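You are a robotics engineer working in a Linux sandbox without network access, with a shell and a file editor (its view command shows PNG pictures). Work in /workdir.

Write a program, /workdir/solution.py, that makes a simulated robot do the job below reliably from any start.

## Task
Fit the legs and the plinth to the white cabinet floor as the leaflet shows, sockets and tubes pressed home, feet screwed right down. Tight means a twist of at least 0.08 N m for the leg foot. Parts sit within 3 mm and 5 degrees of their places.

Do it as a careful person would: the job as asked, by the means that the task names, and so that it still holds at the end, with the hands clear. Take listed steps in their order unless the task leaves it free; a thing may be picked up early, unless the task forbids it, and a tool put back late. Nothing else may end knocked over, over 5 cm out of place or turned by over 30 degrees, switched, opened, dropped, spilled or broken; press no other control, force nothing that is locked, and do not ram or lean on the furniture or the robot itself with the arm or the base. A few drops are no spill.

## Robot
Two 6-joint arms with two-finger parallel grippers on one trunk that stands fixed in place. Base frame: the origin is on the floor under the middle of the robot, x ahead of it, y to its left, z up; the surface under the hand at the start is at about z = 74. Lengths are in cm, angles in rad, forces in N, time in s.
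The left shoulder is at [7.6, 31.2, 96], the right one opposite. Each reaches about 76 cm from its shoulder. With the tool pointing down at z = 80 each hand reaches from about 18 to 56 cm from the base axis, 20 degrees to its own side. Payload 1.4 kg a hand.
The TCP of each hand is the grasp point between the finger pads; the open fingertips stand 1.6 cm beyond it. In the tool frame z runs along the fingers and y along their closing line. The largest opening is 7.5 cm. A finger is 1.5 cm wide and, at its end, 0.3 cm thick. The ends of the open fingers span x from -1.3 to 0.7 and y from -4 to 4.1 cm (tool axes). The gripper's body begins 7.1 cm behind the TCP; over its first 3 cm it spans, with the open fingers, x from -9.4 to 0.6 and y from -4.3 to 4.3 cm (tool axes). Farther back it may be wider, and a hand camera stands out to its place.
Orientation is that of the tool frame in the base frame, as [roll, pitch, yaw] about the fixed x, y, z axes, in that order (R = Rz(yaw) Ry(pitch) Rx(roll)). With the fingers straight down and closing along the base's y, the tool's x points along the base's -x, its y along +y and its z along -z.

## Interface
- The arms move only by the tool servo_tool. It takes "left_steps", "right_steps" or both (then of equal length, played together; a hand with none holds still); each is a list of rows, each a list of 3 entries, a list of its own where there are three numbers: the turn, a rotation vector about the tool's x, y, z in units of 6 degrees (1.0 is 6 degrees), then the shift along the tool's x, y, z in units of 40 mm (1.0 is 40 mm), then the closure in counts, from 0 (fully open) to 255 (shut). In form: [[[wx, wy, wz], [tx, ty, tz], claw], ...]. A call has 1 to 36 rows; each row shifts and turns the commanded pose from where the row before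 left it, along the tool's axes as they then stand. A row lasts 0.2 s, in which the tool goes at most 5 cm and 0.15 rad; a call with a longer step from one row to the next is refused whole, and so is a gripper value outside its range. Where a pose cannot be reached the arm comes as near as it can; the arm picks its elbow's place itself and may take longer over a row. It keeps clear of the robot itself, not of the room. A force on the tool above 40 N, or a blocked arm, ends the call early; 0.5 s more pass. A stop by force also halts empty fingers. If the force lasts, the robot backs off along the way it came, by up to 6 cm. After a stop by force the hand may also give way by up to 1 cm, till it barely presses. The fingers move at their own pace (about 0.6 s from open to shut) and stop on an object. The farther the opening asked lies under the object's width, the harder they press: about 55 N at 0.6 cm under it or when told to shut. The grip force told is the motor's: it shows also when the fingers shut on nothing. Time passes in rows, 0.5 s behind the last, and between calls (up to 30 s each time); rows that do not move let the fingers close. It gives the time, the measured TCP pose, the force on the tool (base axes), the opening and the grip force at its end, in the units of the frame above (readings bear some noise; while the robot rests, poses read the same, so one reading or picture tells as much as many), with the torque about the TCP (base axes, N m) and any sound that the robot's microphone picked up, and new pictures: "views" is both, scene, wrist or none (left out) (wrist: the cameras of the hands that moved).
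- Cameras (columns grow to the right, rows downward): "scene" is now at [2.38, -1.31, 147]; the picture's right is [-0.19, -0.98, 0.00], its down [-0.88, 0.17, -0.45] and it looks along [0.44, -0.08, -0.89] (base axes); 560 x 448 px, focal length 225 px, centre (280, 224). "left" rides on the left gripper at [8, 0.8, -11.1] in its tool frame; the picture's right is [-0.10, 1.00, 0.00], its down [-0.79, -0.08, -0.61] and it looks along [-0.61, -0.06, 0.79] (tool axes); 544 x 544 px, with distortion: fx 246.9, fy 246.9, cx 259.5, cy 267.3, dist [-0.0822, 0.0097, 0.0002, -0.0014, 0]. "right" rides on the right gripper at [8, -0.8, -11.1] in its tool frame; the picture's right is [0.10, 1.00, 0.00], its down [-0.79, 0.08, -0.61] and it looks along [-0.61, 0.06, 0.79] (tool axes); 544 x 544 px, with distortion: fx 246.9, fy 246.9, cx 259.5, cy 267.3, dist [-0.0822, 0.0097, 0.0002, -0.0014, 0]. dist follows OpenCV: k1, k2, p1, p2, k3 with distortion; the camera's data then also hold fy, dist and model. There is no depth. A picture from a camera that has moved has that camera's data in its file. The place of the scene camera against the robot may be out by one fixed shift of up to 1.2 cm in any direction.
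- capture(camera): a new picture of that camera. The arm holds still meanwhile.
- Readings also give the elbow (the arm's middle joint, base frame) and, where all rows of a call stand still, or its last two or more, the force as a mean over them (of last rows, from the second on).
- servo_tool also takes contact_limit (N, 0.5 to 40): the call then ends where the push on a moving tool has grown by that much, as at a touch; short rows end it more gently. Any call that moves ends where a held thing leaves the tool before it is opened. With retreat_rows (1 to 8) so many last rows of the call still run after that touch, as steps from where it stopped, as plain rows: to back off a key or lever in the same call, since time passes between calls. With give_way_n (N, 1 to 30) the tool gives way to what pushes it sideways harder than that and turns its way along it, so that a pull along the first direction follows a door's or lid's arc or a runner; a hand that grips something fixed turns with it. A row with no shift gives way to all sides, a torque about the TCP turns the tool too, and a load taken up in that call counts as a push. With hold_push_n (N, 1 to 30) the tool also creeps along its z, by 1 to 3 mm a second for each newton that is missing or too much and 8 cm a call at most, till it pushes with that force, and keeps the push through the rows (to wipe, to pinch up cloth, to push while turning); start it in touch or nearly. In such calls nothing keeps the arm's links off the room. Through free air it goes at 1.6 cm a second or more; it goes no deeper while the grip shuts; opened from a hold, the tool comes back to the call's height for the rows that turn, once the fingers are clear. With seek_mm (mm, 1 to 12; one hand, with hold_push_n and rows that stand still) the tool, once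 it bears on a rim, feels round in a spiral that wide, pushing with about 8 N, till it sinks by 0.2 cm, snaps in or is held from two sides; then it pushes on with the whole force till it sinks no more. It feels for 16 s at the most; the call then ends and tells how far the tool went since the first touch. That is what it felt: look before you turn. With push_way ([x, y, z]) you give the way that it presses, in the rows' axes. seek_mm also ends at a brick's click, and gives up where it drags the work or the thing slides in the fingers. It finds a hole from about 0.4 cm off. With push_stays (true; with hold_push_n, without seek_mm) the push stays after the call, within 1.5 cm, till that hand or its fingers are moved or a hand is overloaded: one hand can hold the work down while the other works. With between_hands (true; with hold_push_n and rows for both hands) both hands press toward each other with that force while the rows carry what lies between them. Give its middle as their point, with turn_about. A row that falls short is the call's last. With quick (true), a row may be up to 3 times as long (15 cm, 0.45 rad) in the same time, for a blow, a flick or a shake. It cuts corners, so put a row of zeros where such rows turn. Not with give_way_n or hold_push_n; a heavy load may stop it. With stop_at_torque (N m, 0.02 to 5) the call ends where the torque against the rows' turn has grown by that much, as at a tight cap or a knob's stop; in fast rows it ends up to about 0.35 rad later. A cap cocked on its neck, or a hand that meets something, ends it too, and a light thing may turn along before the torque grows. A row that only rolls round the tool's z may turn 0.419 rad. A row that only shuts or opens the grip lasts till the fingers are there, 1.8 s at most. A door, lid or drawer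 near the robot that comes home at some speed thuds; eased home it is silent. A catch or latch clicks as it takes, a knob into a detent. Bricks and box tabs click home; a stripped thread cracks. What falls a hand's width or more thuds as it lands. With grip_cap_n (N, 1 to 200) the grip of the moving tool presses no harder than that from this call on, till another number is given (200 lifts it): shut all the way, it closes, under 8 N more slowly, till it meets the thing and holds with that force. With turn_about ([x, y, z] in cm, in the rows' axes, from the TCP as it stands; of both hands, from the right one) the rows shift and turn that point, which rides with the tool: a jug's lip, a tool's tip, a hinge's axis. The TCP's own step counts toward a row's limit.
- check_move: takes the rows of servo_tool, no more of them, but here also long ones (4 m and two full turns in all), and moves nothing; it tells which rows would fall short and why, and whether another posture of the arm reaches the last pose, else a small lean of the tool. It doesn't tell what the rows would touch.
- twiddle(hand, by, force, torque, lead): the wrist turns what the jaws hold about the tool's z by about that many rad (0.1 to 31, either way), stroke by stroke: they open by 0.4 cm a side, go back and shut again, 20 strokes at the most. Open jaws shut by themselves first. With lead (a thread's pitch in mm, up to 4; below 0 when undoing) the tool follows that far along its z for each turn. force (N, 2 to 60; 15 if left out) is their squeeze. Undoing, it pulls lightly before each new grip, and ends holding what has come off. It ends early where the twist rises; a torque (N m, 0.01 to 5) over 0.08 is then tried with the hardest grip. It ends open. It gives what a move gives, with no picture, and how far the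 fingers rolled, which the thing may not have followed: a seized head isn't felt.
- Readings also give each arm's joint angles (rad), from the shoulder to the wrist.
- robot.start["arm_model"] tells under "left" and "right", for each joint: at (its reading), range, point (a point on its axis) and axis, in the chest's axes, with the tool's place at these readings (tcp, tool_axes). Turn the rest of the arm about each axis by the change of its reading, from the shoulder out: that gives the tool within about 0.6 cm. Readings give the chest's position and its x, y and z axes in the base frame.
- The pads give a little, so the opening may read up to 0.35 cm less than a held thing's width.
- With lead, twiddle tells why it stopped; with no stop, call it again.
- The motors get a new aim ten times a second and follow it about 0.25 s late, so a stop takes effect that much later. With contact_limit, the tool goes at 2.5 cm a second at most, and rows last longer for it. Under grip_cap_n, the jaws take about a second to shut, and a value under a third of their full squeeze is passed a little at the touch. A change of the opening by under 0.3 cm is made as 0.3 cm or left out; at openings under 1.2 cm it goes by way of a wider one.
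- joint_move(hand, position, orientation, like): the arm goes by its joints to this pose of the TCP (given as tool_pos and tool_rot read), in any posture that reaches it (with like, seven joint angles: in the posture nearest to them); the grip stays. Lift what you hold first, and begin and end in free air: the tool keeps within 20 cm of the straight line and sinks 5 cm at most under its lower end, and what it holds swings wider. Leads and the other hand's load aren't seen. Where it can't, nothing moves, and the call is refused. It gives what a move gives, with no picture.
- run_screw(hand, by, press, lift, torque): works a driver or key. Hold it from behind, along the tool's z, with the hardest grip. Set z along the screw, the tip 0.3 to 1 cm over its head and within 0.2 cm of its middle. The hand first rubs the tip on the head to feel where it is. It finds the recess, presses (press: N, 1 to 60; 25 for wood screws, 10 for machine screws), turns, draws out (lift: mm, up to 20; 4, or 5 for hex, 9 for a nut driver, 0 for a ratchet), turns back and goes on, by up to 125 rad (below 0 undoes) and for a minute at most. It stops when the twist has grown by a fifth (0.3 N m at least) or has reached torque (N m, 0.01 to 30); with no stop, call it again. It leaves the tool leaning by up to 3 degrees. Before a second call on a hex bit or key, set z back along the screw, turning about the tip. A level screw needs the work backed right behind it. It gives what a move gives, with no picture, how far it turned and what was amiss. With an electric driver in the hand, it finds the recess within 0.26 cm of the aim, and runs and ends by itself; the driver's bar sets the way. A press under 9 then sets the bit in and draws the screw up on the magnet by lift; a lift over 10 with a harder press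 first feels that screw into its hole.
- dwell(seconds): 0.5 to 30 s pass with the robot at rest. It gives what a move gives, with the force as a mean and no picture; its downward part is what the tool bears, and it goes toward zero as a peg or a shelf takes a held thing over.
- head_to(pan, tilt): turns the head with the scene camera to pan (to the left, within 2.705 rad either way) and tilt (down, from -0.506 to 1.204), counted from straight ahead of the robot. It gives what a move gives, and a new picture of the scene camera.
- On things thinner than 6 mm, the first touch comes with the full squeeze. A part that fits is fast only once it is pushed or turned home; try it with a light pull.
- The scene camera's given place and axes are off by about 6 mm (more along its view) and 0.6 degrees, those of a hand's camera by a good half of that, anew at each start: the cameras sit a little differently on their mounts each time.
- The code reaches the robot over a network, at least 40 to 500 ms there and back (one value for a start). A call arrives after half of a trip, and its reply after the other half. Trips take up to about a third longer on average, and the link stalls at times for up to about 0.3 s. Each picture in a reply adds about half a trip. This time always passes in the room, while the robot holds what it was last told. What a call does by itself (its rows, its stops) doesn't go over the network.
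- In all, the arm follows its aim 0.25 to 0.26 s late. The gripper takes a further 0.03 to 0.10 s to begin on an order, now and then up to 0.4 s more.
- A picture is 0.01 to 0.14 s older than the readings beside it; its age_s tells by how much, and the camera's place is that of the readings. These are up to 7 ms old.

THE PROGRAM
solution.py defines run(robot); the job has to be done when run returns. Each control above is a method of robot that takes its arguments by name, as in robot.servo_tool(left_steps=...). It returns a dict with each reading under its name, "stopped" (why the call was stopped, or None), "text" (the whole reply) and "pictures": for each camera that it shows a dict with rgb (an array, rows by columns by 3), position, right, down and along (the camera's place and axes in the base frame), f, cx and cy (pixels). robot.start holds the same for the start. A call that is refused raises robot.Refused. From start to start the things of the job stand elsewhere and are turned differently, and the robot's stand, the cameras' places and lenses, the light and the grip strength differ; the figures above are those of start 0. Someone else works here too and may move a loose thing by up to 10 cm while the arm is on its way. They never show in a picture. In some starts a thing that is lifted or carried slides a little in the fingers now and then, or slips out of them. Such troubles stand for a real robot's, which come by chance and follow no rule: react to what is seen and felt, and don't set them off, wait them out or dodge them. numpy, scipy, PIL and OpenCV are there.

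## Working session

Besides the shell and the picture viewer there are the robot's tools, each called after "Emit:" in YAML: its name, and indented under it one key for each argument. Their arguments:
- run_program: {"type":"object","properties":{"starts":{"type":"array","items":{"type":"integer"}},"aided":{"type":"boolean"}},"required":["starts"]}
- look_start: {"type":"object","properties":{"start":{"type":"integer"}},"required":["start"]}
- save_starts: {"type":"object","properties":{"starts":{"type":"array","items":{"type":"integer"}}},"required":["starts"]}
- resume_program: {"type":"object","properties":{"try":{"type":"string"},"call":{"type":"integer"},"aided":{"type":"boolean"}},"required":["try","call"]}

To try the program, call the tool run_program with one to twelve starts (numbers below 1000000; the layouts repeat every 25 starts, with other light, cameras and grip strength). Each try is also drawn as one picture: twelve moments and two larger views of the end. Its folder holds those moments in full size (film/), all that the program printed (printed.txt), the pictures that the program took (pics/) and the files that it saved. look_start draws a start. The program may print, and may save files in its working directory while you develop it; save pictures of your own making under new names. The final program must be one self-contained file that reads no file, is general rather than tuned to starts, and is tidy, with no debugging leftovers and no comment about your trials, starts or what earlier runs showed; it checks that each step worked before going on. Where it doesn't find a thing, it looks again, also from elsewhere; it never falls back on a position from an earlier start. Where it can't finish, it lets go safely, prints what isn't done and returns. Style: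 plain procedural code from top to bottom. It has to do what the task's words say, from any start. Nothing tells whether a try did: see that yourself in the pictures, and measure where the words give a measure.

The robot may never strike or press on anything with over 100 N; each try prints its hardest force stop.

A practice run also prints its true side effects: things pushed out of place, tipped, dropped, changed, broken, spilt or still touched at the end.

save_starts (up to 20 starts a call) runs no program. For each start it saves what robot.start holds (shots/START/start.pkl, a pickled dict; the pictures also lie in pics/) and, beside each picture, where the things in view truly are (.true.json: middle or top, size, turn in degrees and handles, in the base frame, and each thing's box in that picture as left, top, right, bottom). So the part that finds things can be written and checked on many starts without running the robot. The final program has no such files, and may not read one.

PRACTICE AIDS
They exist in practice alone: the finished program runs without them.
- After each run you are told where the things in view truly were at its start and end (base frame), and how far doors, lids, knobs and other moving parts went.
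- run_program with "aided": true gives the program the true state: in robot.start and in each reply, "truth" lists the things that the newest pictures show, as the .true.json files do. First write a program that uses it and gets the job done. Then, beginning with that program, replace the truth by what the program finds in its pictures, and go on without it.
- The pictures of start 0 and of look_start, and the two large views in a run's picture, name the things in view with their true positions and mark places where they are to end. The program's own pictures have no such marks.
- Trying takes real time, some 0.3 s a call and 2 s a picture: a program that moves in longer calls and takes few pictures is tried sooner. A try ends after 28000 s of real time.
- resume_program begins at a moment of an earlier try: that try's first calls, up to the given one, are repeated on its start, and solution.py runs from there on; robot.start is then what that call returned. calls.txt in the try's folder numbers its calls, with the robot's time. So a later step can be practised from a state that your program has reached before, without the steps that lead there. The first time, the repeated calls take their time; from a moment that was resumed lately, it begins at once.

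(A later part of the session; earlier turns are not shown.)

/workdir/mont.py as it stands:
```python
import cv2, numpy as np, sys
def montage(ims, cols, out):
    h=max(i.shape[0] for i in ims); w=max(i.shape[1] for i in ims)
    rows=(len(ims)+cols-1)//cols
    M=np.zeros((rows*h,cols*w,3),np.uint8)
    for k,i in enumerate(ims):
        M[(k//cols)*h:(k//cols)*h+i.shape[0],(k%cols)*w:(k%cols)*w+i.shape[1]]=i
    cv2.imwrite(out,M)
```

```bash
cd /workdir; ls src; wc -l src/*
```

```text
a_head.py
b_arm.py
c_motion.py
d_parts.py
e_camera.py
f_fit.py
g_find.py
h_plan.py
i_look.py
j_hand.py
k_job.py
l_plinth.py
z_run.py
    88 src/a_head.py
   139 src/b_arm.py
   188 src/c_motion.py
   192 src/d_parts.py
   210 src/e_camera.py
   104 src/f_fit.py
   298 src/g_find.py
   366 src/h_plan.py
   219 src/i_look.py
   178 src/j_hand.py
   236 src/k_job.py
   301 src/l_plinth.py
   123 src/z_run.py
  2642 total
```

```bash
cd /workdir && cat > pm.py <<'EOF'
import sys,cv2,glob
from mont import montage
run=sys.argv[1]; size=int(sys.argv[2]); cols=int(sys.argv[3]); ims=[]
for n in sys.argv[4:]:
    for f in sorted(glob.glob(f'runs/{run}/pics/{n}*.png')):
        im=cv2.imread(f); im=cv2.resize(im,(size,size*im.shape[0]//im.shape[1]),interpolation=cv2.INTER_AREA)
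        cv2.putText(im,f.split('/')[-1][:-4],(4,16),0,0.5,(0,255,255),1); ims.append(im)
montage(ims,cols,'v/a.png')
EOF
python3 pm.py 047_start133 320 4 815_ 816_ 817_ 818_ 821_ 823_ 826_ 828_ 831_ 835_; sed -n '770,839p' runs/047_start133/calls.txt | tr '\n' ';'; ls runs/047_start132/pics | grep png | sort -n | tail -62 | tr '\n' ' '
```

```text
770 2115.1 s servo_tool;771 2117.0 s servo_tool;772 2119.5 s servo_tool;773 2121.9 s servo_tool;774 2123.2 s servo_tool;775 2125.0 s servo_tool;776 2126.3 s servo_tool;777 2127.2 s joint_move;778 2131.3 s servo_tool;779 2132.2 s joint_move;780 2136.3 s servo_tool;781 2137.1 s servo_tool;782 2138.2 s servo_tool;783 2140.1 s servo_tool;784 2141.3 s servo_tool;785 2142.8 s servo_tool;786 2144.1 s servo_tool;787 2149.9 s servo_tool;788 2155.4 s servo_tool;789 2155.5 s capture;790 2157.0 s joint_move;791 2164.9 s servo_tool;792 2171.3 s servo_tool;793 2172.3 s joint_move;794 2178.2 s servo_tool;795 2179.2 s joint_move;796 2184.9 s servo_tool;797 2187.0 s servo_tool;798 2188.3 s servo_tool;799 2192.9 s servo_tool;800 2193.1 s capture;801 2194.7 s joint_move;802 2202.2 s servo_tool;803 2208.2 s servo_tool;804 2209.1 s joint_move;805 2213.4 s servo_tool;806 2214.5 s joint_move;807 2218.1 s servo_tool;808 2220.2 s servo_tool;809 2221.4 s servo_tool;810 2222.9 s servo_tool;811 2224.2 s servo_tool;812 2225.7 s servo_tool;813 2227.0 s servo_tool;814 2232.8 s servo_tool;815 2232.9 s capture;816 2235.5 s joint_move;817 2242.9 s servo_tool;818 2244.0 s joint_move;819 2246.5 s servo_tool;820 2253.4 s servo_tool;821 2254.3 s joint_move;822 2258.5 s servo_tool;823 2260.6 s servo_tool;824 2261.9 s servo_tool;825 2263.4 s servo_tool;826 2264.6 s servo_tool;827 2266.2 s servo_tool;828 2267.5 s servo_tool;829 2271.5 s servo_tool;830 2271.8 s capture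;831 2273.4 s joint_move;832 2277.7 s servo_tool;833 2278.8 s joint_move;834 2282.2 s servo_tool;835 2283.3 s joint_move;836 2287.8 s servo_tool;837 2290.1 s servo_tool;838 2291.3 s servo_tool;839 2295.4 s servo_tool;936_right.png 941_right.png 946_right.png 949_right.png 955_right.png 961_right.png 970_right.png 975_right.png 981_right.png 986_right.png 991_right.png 996_right.png 1001_right.png 1006_right.png 1011_right.png 1014_right.png 1021_right.png 1031_right.png 1040_right.png 1045_right.png 1050_right.png 1055_right.png 1060_right.png 1065_right.png 1071_right.png 1076_right.png 1081_right.png 1086_right.png 1091_right.png 1094_right.png 1102_right.png 1106_right.png 1109_right.png 1111_right.png 1113_right.png 1116_left.png 1122_left.png 1123_right.png 1128_left.png 1128_right.png 1129_left.png 1129_right.png 1130_left.png 1130_right.png 1136_left.png 1136_right.png 1143_scene.png 1145_right.png 1147_right.png 1150_left.png 1156_scene.png 1158_right.png 1161_left.png 1163_left.png 1171_scene.png 1173_right.png 1175_right.png 1178_left.png 1186_scene.png 1188_left.png 1190_left.png 1192_left.png 
```

View /workdir/v/a.png

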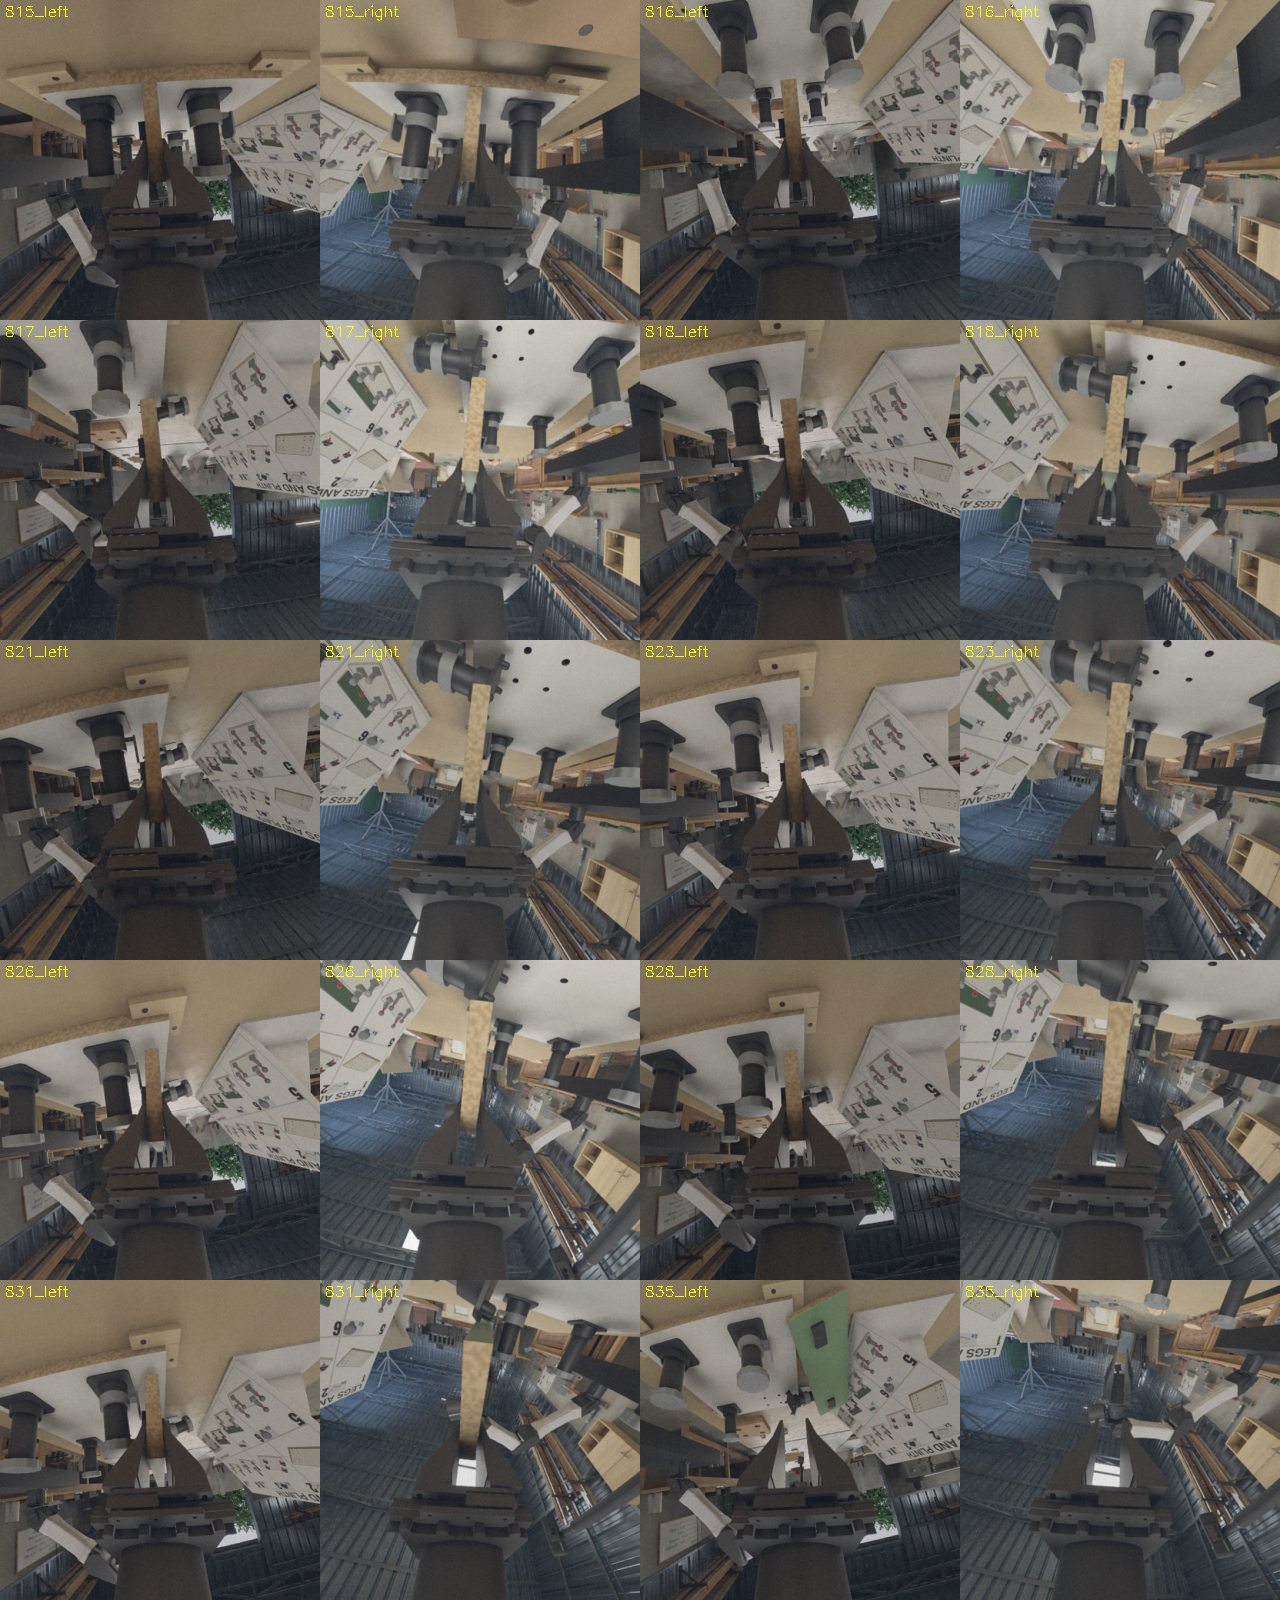

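```bash
cd /workdir && python3 pm.py 047_start132 400 3 1122_ 1123_ 1128_ 1129_ 1130_ 1136_ 1143_; sed -n '1035,1075p' runs/047_start132/calls.txt | tr '\n' ';'; for n in 1128 1129 1130 1136; do for h in left right; do echo $n $h $(cut -c1-140 runs/047_start132/pics/${n}_$h.json); done; done
```

```text
1035 3322.7 s servo_tool;1036 3325.4 s servo_tool;1037 3327.8 s servo_tool;1038 3329.1 s joint_move;1039 3337.2 s servo_tool;1040 3338.9 s joint_move;1041 3342.9 s servo_tool;1042 3345.5 s joint_move;1043 3351.9 s servo_tool;1044 3358.7 s servo_tool;1045 3360.0 s joint_move;1046 3367.4 s servo_tool;1047 3369.6 s joint_move;1048 3375.3 s servo_tool;1049 3376.6 s joint_move;1050 3382.4 s servo_tool;1051 3383.7 s servo_tool;1052 3385.3 s servo_tool;1053 3389.2 s servo_tool;1054 3391.2 s servo_tool;1055 3394.6 s servo_tool;1056 3396.8 s servo_tool;1057 3400.3 s servo_tool;1058 3405.8 s servo_tool;1059 3411.5 s servo_tool;1060 3417.5 s servo_tool;1061 3420.9 s servo_tool;1062 3422.2 s joint_move;1063 3423.4 s joint_move;1064 3426.0 s servo_tool;1065 3429.1 s servo_tool;1066 3431.5 s servo_tool;1067 3433.2 s servo_tool;1068 3436.0 s servo_tool;1069 3437.6 s servo_tool;1070 3444.5 s servo_tool;1071 3449.9 s servo_tool;1072 3450.4 s capture;1073 3452.5 s joint_move;1074 3460.6 s servo_tool;1075 3462.2 s joint_move;1128 left {"position": [49.63, 12.68, 77.8], "right": [0.9493, 0.2948, 0.1091], "down": [-0.1761, 0.2113, 0.9614], "along": [0.2604, -0.9319, 0.2524],
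1128 right {"position": [46.21, -42.32, 80.55], "right": [-0.8945, 0.443, -0.0596], "down": [-0.1135, -0.096, 0.9889], "along": [0.4324, 0.8913, 0.1362
1129 left {"position": [49.77, 12.93, 88.85], "right": [0.9561, 0.2749, 0.1011], "down": [-0.1654, 0.2215, 0.961], "along": [0.2419, -0.9356, 0.2573],
1129 right {"position": [46.3, -41.77, 91.93], "right": [-0.9005, 0.4313, -0.0561], "down": [-0.1094, -0.0998, 0.989], "along": [0.4211, 0.8967, 0.137]
1130 left {"position": [62.94, 13.94, 87.04], "right": [0.9672, 0.2375, 0.0902], "down": [-0.1446, 0.2226, 0.9642], "along": [0.2089, -0.9456, 0.2497]
1130 right {"position": [58.59, -40.94, 91.49], "right": [-0.8911, 0.4485, -0.0681], "down": [-0.1224, -0.0932, 0.988], "along": [0.4369, 0.8889, 0.138
1136 left {"position": [62.62, 14.02, 95.18], "right": [0.9472, 0.2821, 0.1522], "down": [-0.2456, 0.3338, 0.9102], "along": [0.2059, -0.8995, 0.3854]
1136 right {"position": [57.69, -41.23, 94.46], "right": [-0.8984, 0.4352, -0.0595], "down": [-0.0766, -0.0219, 0.9968], "along": [0.4325, 0.9, 0.0529]
```

View /workdir/v/a.png

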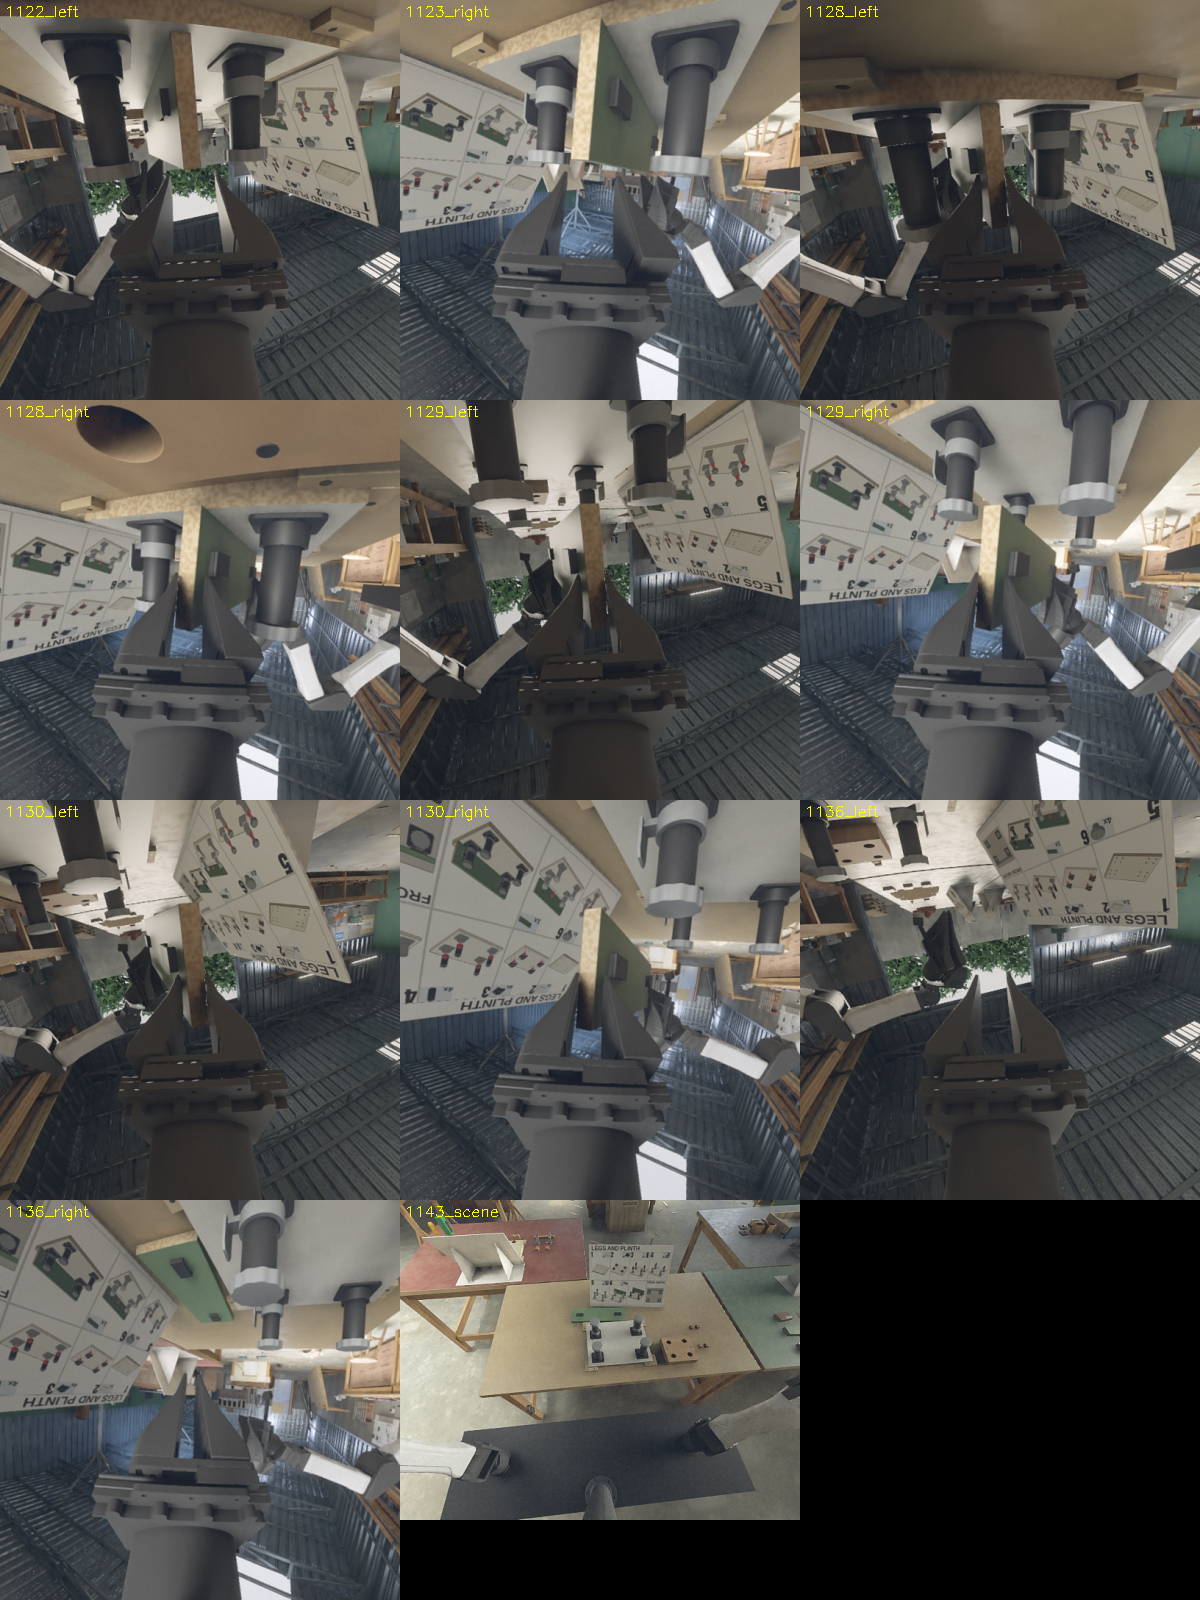

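```bash
cd /workdir && cat src/b_arm.py src/c_motion.py
```

```text
# ---------------------------------------------------------------- the arm's model

LINKS = np.array([[2, 0, 0], [0, 0, 26.4], [24.5, 0, 6], [7.4, 0, 0], [0, 0, 0], [16.63, 0, -4.4]])
AXES = np.array([Z, Y, Y, Y, Z, X])
FLANGE = turn(Y, 90 * DEG)
DOWN = turn(Y, 180 * DEG)
LOWEST = np.array([-2.0, -1.5, -1.24, -1.52, -1.5, -2.04])
HIGHEST = np.array([2.0, 2.04, 1.46, 1.52, 1.5, 2.04])
STIFFNESS = np.array([80, 80, 80, 10, 10, 10])                 # N m / rad
FRICTION = np.array([6, 8, 8, 18, 17, 14]) * 1e-3              # lag of a moving joint, rad
LOAD_FRICTION = np.array([2, 2, 2, 8, 8, 8]) * 1e-3            # and its growth, rad / N m
DAMPING = np.array([0.05, 0.05, 0.05, 0.15, 0.12, 0.1])        # s
RUN_UP = np.array([15, 12, 12, 25, 25, 25]) * 1e-3             # travel that takes up a joint's play, rad
MOST_LEAD = 0.33                                               # of a command over its joint, rad
STRETCHED = -0.85                                              # the elbow, beyond which the arm is clumsy
MASSES = np.array([0, 1.47, 0.98, 0.47, 0.4, 0.7])
ROW_TIME = 0.2

# What is learnt anew in each job: joint zeros, pose of the shoulder, pose of the camera on
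# its mount, and the flex (per N m) and backlash of the joints.
ERROR_MEAN = np.r_[np.zeros(10), -0.9, np.zeros(7), 0, .04, .04, .35, .3, 0, .19, .09, 0, .03, .12, .06] * DEG
ERROR_SPREAD = np.r_[np.array([.5, .5, .5, 3, 3, 3]) * DEG, 2, 2, 1, np.array([.3, .4, 1]) * DEG, .25, .25, .25,
                     np.array([.3, .3, .3, .01, .01, .02, .1, .1, .01, .04, .04, .04, .04, .04, .04]) * DEG]
ERROR_DRIFT = np.r_[np.zeros(6), 0.02, 0.02, 0.005, np.zeros(21)]


def joint_frames(q):
    """The frames of the six joints and of the tool, from the shoulder."""
    frames, T = [], np.eye(4)
    turns = turn(AXES, q)
    for j in range(6):
        frames.append(T @ turns[..., j, :, :])
        T = frames[-1] @ shift(LINKS[j])
    return np.stack(frames + [T @ FLANGE], -3)


def joint_angles(T):
    """Joint angles for tool poses given from the shoulder; nan where out of reach."""
    wrist = spot(T, [-4.4, 0, -16.63])
    swing = np.arctan2(wrist[..., 1], wrist[..., 0])
    M = turn(Z, -swing) @ T @ FLANGE.T
    pitch = np.arctan2(-M[..., 2, 0], M[..., 0, 0])
    out = norm(wrist[..., :2], axis=-1) - 2 - 7.4 * np.cos(pitch)
    up = wrist[..., 2] + 7.4 * np.sin(pitch)
    upper, fore = norm(LINKS[1]), norm(LINKS[2])
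    cosine = (out ** 2 + up ** 2 - upper ** 2 - fore ** 2) / (2 * upper * fore)
    bend = np.arccos(np.where(abs(cosine) <= 1, cosine, np.nan))
    shoulder = np.arctan2(out, up) - np.arctan2(fore * np.sin(bend), upper + fore * np.cos(bend))
    elbow = bend - np.arctan2(LINKS[2, 0], LINKS[2, 2])
    return np.stack([swing, shoulder, elbow, pitch - shoulder - elbow,
                     np.arcsin(np.clip(M[..., 1, 0], -1, 1)),
                     np.arctan2(-M[..., 1, 2], M[..., 1, 1])], -1)


def joint_rates(q, point=(0, 0, 0)):
    """How a point of the tool shifts, and the tool turns, with each joint (6 x 6)."""
    frames = joint_frames(q)
    axes = np.einsum("jab,jb->ja", frames[:6, :3, :3], AXES)
    return np.c_[np.cross(axes, spot(frames[6], point) - spot(frames[:6])), axes].T


def weight_torque(q):
    frames = joint_frames(q)
    origins = spot(frames)
    middles = (origins[:6] + origins[1:]) / 2
    middles[4:] = origins[4] + np.outer([2, 8], frames[6, :3, 2])
    axes = np.einsum("jab,jb->ja", frames[:6, :3, :3], AXES)
    levers = np.array([MASSES[j:] @ (middles[j:] - origins[j]) for j in range(6)])
    return np.sum(np.cross(levers, -0.0981 * Z) * axes, 1)


def shoulder_pose(arm, errors=None):
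    return nudged(arm.shoulder, (arm.errors if errors is None else errors)[6:12])


def tool_pose(arm, q=None):
    return shoulder_pose(arm) @ joint_frames(arm.q if q is None else q)[..., 6, :, :]


def posture(arm, T, margin=0.05):
    """The arm's true joint angles for tool poses; nan where it can't take them."""
    q = joint_angles(inv(shoulder_pose(arm)) @ T)
    motor = q - arm.errors[:6]
    within = np.all((motor > LOWEST + margin) & (motor < HIGHEST - margin), -1)
    return np.where(within[..., None], q, np.nan)


def true_angles(arm, errors):
    torque = weight_torque(arm.motor) - arm.effort
    drag = 0.35 * arm.way + 0.65 * np.tanh((arm.command - arm.motor) / 0.005)
    return arm.motor + errors[:6] + errors[18:24] * torque - errors[24:] * drag


def camera_pose(arm, errors):
    tool = shoulder_pose(arm, errors) @ joint_frames(true_angles(arm, errors))[6]
    return tool @ nudged(arm.mount, errors[12:18])


def read_pose(reply, hand):
    T = shift(reply[hand + "_tool_pos"])
    T[:3, :3] = Rotation.from_euler("xyz", reply[hand + "_tool_rot"]).as_matrix()
    return T


def given_camera(picture):
    return frame(picture["right"], picture["down"], picture["along"], picture["position"])


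def read_arm(arm, reply):
    """Take over a reply's readings; the tool's pose is told more finely than the joints."""
    a = reply[arm.name + "_joint angles"]
    motor = np.array([-arm.side * a[0], a[1], a[3] - np.pi / 2, a[4],
                      arm.side * (a[5] - np.pi / 2), -arm.side * a[6]])
    weights = np.array([100, 100, 100, 2000, 2000, 2000])
    miss = step_to(joint_frames(motor)[6], inv(arm.root) @ read_pose(reply, arm.name)) * weights
    rates = joint_rates(motor) * weights[:, None]
    motor += np.linalg.solve(rates.T @ rates + 1e6 * np.eye(6), rates.T @ miss)
    if arm.motor is not None:
        arm.way = np.clip(arm.way + (motor - arm.motor) / 0.0025, -1, 1)
    arm.motor = motor
    arm.q = true_angles(arm, arm.errors)
    arm.opening = reply[arm.name + "_gripper_width"]
    arm.reply = reply


def make_arm(name, side):
    start = job.robot.start
    arm = Record(
        name=name, side=side, root=shift([6, 30 * side, 96]), shoulder=shift([6, 30 * side, 96]),
        mount=inv(read_pose(start, name)) @ given_camera(start["pictures"][name]),
        errors=ERROR_MEAN.copy(), doubt=np.diag(ERROR_SPREAD ** 2), lag=np.zeros((2, 6)),
        motor=None, command=0, way=np.zeros(6), effort=np.zeros(6), thrust=0, claw=0,
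        load=None, grip=None, width=0, shunned=[])
    read_arm(arm, start)
    arm.command = arm.motor.copy()
    arm.q = true_angles(arm, arm.errors)
    return arm


# ---------------------------------------------------------------- driving the joints

def closure(opening):
    return int(np.clip(round(255 * (1 - opening / 7.5)), 0, 255))


def command_rows(last, commands):
    """Turns and shifts of the tool for a run of motor commands, and the command after each; long steps are split up."""
    rows = []
    for command in commands:
        pieces = 1
        while True:
            between = np.linspace(last, command, pieces + 1)
            poses = joint_frames(between)[:, 6]
            steps = inv(poses[:-1]) @ poses[1:]
            turns = Rotation.from_matrix(steps[:, :3, :3]).as_rotvec()
            if norm(turns, axis=1).max() < 0.145 and norm(spot(steps), axis=1).max() < 4.8:
                break
            pieces += 1
        rows += zip((turns / (6 * DEG)).tolist(), (spot(steps) / 4).tolist(), between[1:])
        last = command
    return rows


def take_up_command(arm):
    """Set the commanded pose, which strays from its reckoning over many rows, to where the tool is."""
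    command = np.clip(arm.motor, LOWEST, HIGHEST)
    T = arm.root @ joint_frames(command)[6]
    try:
        reply = job.robot.joint_move(
            hand=arm.name, position=spot(T).tolist(), like=arm.reply[arm.name + "_joint angles"],
            orientation=Rotation.from_matrix(T[:3, :3]).as_euler("xyz").tolist())
    except job.robot.Refused:
        print('    refused')  #D
        return
    arm.command, arm.effort = command, np.zeros(6)
    read_arm(arm, reply)


def harmless(stop, arm, aim):
    """Whether a stop came only from the arm's trailing its aim, or from fingers that were to hold nothing."""
    trailing = "blocked" in stop and "on something" not in stop
    return (trailing or ("left the tool" in stop and not arm.load)) and abs(aim - arm.motor).max() < 0.15


def play(moves, picture=False):
    """Send each of these arms its run of motor commands; the runs are played together."""
    while any(map(len, moves.values())):
        runs = {arm: command_rows(arm.command, np.clip(commands, LOWEST, HIGHEST)) for arm, commands in moves.items()}
        count = max(map(len, runs.values()))
        for rows in runs.values():
            rows += [([0, 0, 0], [0, 0, 0], rows[-1][2])] * (count - len(rows))
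        steps = {arm.name + "_steps": [[w, t, arm.claw] for w, t, _ in rows[:36]] for arm, rows in runs.items()}
        reply = job.robot.servo_tool(**steps, views="wrist" if picture and count <= 36 else "none",
                                     grip_cap_n=job.squeeze)
        job.heard += str(reply.get("heard") or "")
        stop = reply["stopped"]
        done = min([count, 36] + [int(row) for row in re.findall(r"in row (\d+)", stop or "")])
        if stop or "out of reach" in reply["text"]: stop_note(reply, count)  #D
        for arm, rows in runs.items():
            arm.command = rows[done - 1][2]
            read_arm(arm, reply)
            trace(arm, rows[:36])  #D
            if stop:
                arm.command = arm.motor
            if stop or "out of reach" in reply["text"]:
                take_up_command(arm)
        if stop and not all(harmless(stop, arm, rows[done - 1][2]) for arm, rows in runs.items()):
            raise Setback(f"a move was {stop}")
        moves = {arm: [command for _, _, command in rows[done:]] for arm, rows in runs.items()}


def send(arm, commands, picture=False):
    play({arm: commands}, picture)


def motor_command(arm, q, way, effort):
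    """The command that brings the joints to q, moving them this way against their friction."""
    torque = weight_torque(q) - effort
    lag = FRICTION + LOAD_FRICTION * abs(torque) + np.where(way > 0, arm.lag[0], arm.lag[1])
    return q - arm.errors[:6] - arm.errors[18:24] * torque + way * (lag + arm.errors[24:]) + effort / STIFFNESS


def effort_for(arm, q, force, point=(0, 0, 1)):
    """Joint torques that bear the load and press down at a point of the tool, as far as they may."""
    effort = (arm.thrust - force * Z) @ shoulder_pose(arm)[:3, :3] @ joint_rates(q, point)[:3] / 100
    effort /= max(abs(effort / STIFFNESS).max() / MOST_LEAD, 1)
    if arm.load:
        effort += joint_rates(q, spot(arm.grip, arm.load.kind.middle))[2] * arm.load.kind.weight / 100
    return effort


def path_commands(arm, path, rest, press=0):
    """Motor commands from a run's first posture on, and how far each joint goes at last without turning back."""
    commands, last, run = [], path[0], np.zeros(6)
    for q in list(path[1:]) + [path[-1]] * rest:
        step = (q - last) * (abs(q - last) > 1e-4)
        last, run = q, np.where(step * run < 0, step, run + step)
        arm.effort = effort_for(arm, q, press)
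        commands.append(motor_command(arm, q, np.sign(run), arm.effort) + DAMPING * step / ROW_TIME)
    return np.array(commands), run


def follow_together(paths, rest=2, picture=False, press=0):
    """Take each of these arms along its run of postures, one a row: through free air, or pressing down."""
    runs = {arm: path_commands(arm, np.vstack([arm.q, path]), rest, press) for arm, path in paths.items()}
    play({arm: commands for arm, (commands, _) in runs.items()}, picture)
    for arm, (_, run) in runs.items() if rest >= 2 and not press else ():
        short = np.clip((paths[arm][-1] - arm.q) * np.sign(run), -0.01, 0.01)
        telling = (abs(run) > 0.008) | (short > 0)
        arm.lag = np.clip(arm.lag + 0.5 * short * telling * np.array([run > 0, run < 0]), -0.02, 0.02)


def follow(arm, path, **options):
    follow_together({arm: path}, **options)


def eased(rows):
    """Shares of a way, row by row, that start and end gently."""
    t = np.arange(1, rows + 1) / rows
    return t * t * (3 - 2 * t)


def straight_path(arm, goal, rows):
    start = tool_pose(arm)
    path = posture(arm, nudged(start, np.outer(eased(rows), step_to(start, goal))), 0.0)
    if np.isnan(path[-1]).any():
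        raise Setback("a pose is out of reach")
    return path[~np.isnan(path).any(1)]


def upward_path(arm, rise, way=Z):
    """Up by this much; the fingers slant outward rather than the arm should stretch."""
    start, path = tool_pose(arm), [arm.q]
    slants = np.outer(np.arange(0, 45, 0.5) * DEG, unit(np.cross(spot(start) - spot(arm.shoulder), Z)))
    for lift in eased(int(rise / 1.2) + 2) * rise:
        postures = posture(arm, nudged(shift(lift * way) @ start, np.c_[0 * slants, slants]), -0.03)
        path += list(postures[postures[:, 2] > min(arm.q[2], STRETCHED) - 0.01][:1])


def land(arm, goal, beyond=0.0, height=1.2):
    """Come down exactly on a tool pose from a height, and aim this far beyond it.

    The hand halts half way, with every joint on its way there, to see how far they lag.
    """
    q, above = posture(arm, shift(np.outer([0, height], Z)) @ goal, 0)
    if np.isnan(q + above).any():
        raise Setback("a pose is out of reach")
    way = np.where(q < above, -1, 1)
    run_up = way * np.maximum(RUN_UP - abs(q - above), 0)
    approach = q - np.outer([1, 0.85, 0.65, 0.5, 0.45], q - above) - np.outer([1, 0.8, 0.5, 0.33, 0.25], run_up)
    for _ in range(2):
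        hop = upward_path(arm, max(goal[2, 3] + 0.85 * height - tool_pose(arm)[2, 3], 0))
        shares = eased(int(norm(spot(tool_pose(arm, hop[-1])) - spot(goal) - 0.85 * height * Z) / 0.8) + 2)
        follow(arm, np.vstack([hop[2:], hop[-1] + np.outer(shares, approach[0] - hop[-1]), approach]))
        if np.all((arm.q - q) * way < 0.15 * RUN_UP):
            break
    heights = np.r_[height / 3, height / 4, np.arange(height / 8, -beyond, -0.3), -beyond]
    path = posture(arm, shift(np.outer(heights, Z)) @ goal, -0.05)
    send(arm, path[~np.isnan(path[:, 0])] + arm.command - arm.q)


def close_in(arm, goal):
    """Make up for what a landing fell short by, as it does far out."""
    for _ in range(2):
        short = norm(spot(goal) - spot(tool_pose(arm)))
        if short > 1.6:
            raise Setback("something is in the way of the fingers")
        if short > 0.3:
            print('    short', mmdeg(step_to(goal, tool_pose(arm))))  #D
            send(arm, [arm.command + 0.8 * (posture(arm, goal, 0) - arm.q)] * 2)


def swing_path(start, goal):
    poses = joint_frames(np.linspace(start, goal, 9))[:, 6]
    steps = np.array([step_to(a, b) for a, b in zip(poses, poses[1:])])
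    rows = int(max(8 * norm(steps[:, :3], axis=1).max() / 4.0, 8 * norm(steps[:, 3:], axis=1).max() / 0.125,
                   abs(goal - start).max() / 0.16)) + 3
    speeds = np.minimum(np.minimum(np.arange(1, rows + 1), np.arange(rows, 0, -1) - 0.3), 3)
    return start + np.outer(np.cumsum(speeds) / speeds.sum(), goal - start)


def set_fingers(arm, opening, rows=2, picture=False):
    arm.claw = closure(opening)
    send(arm, [arm.command] * rows, picture)
```

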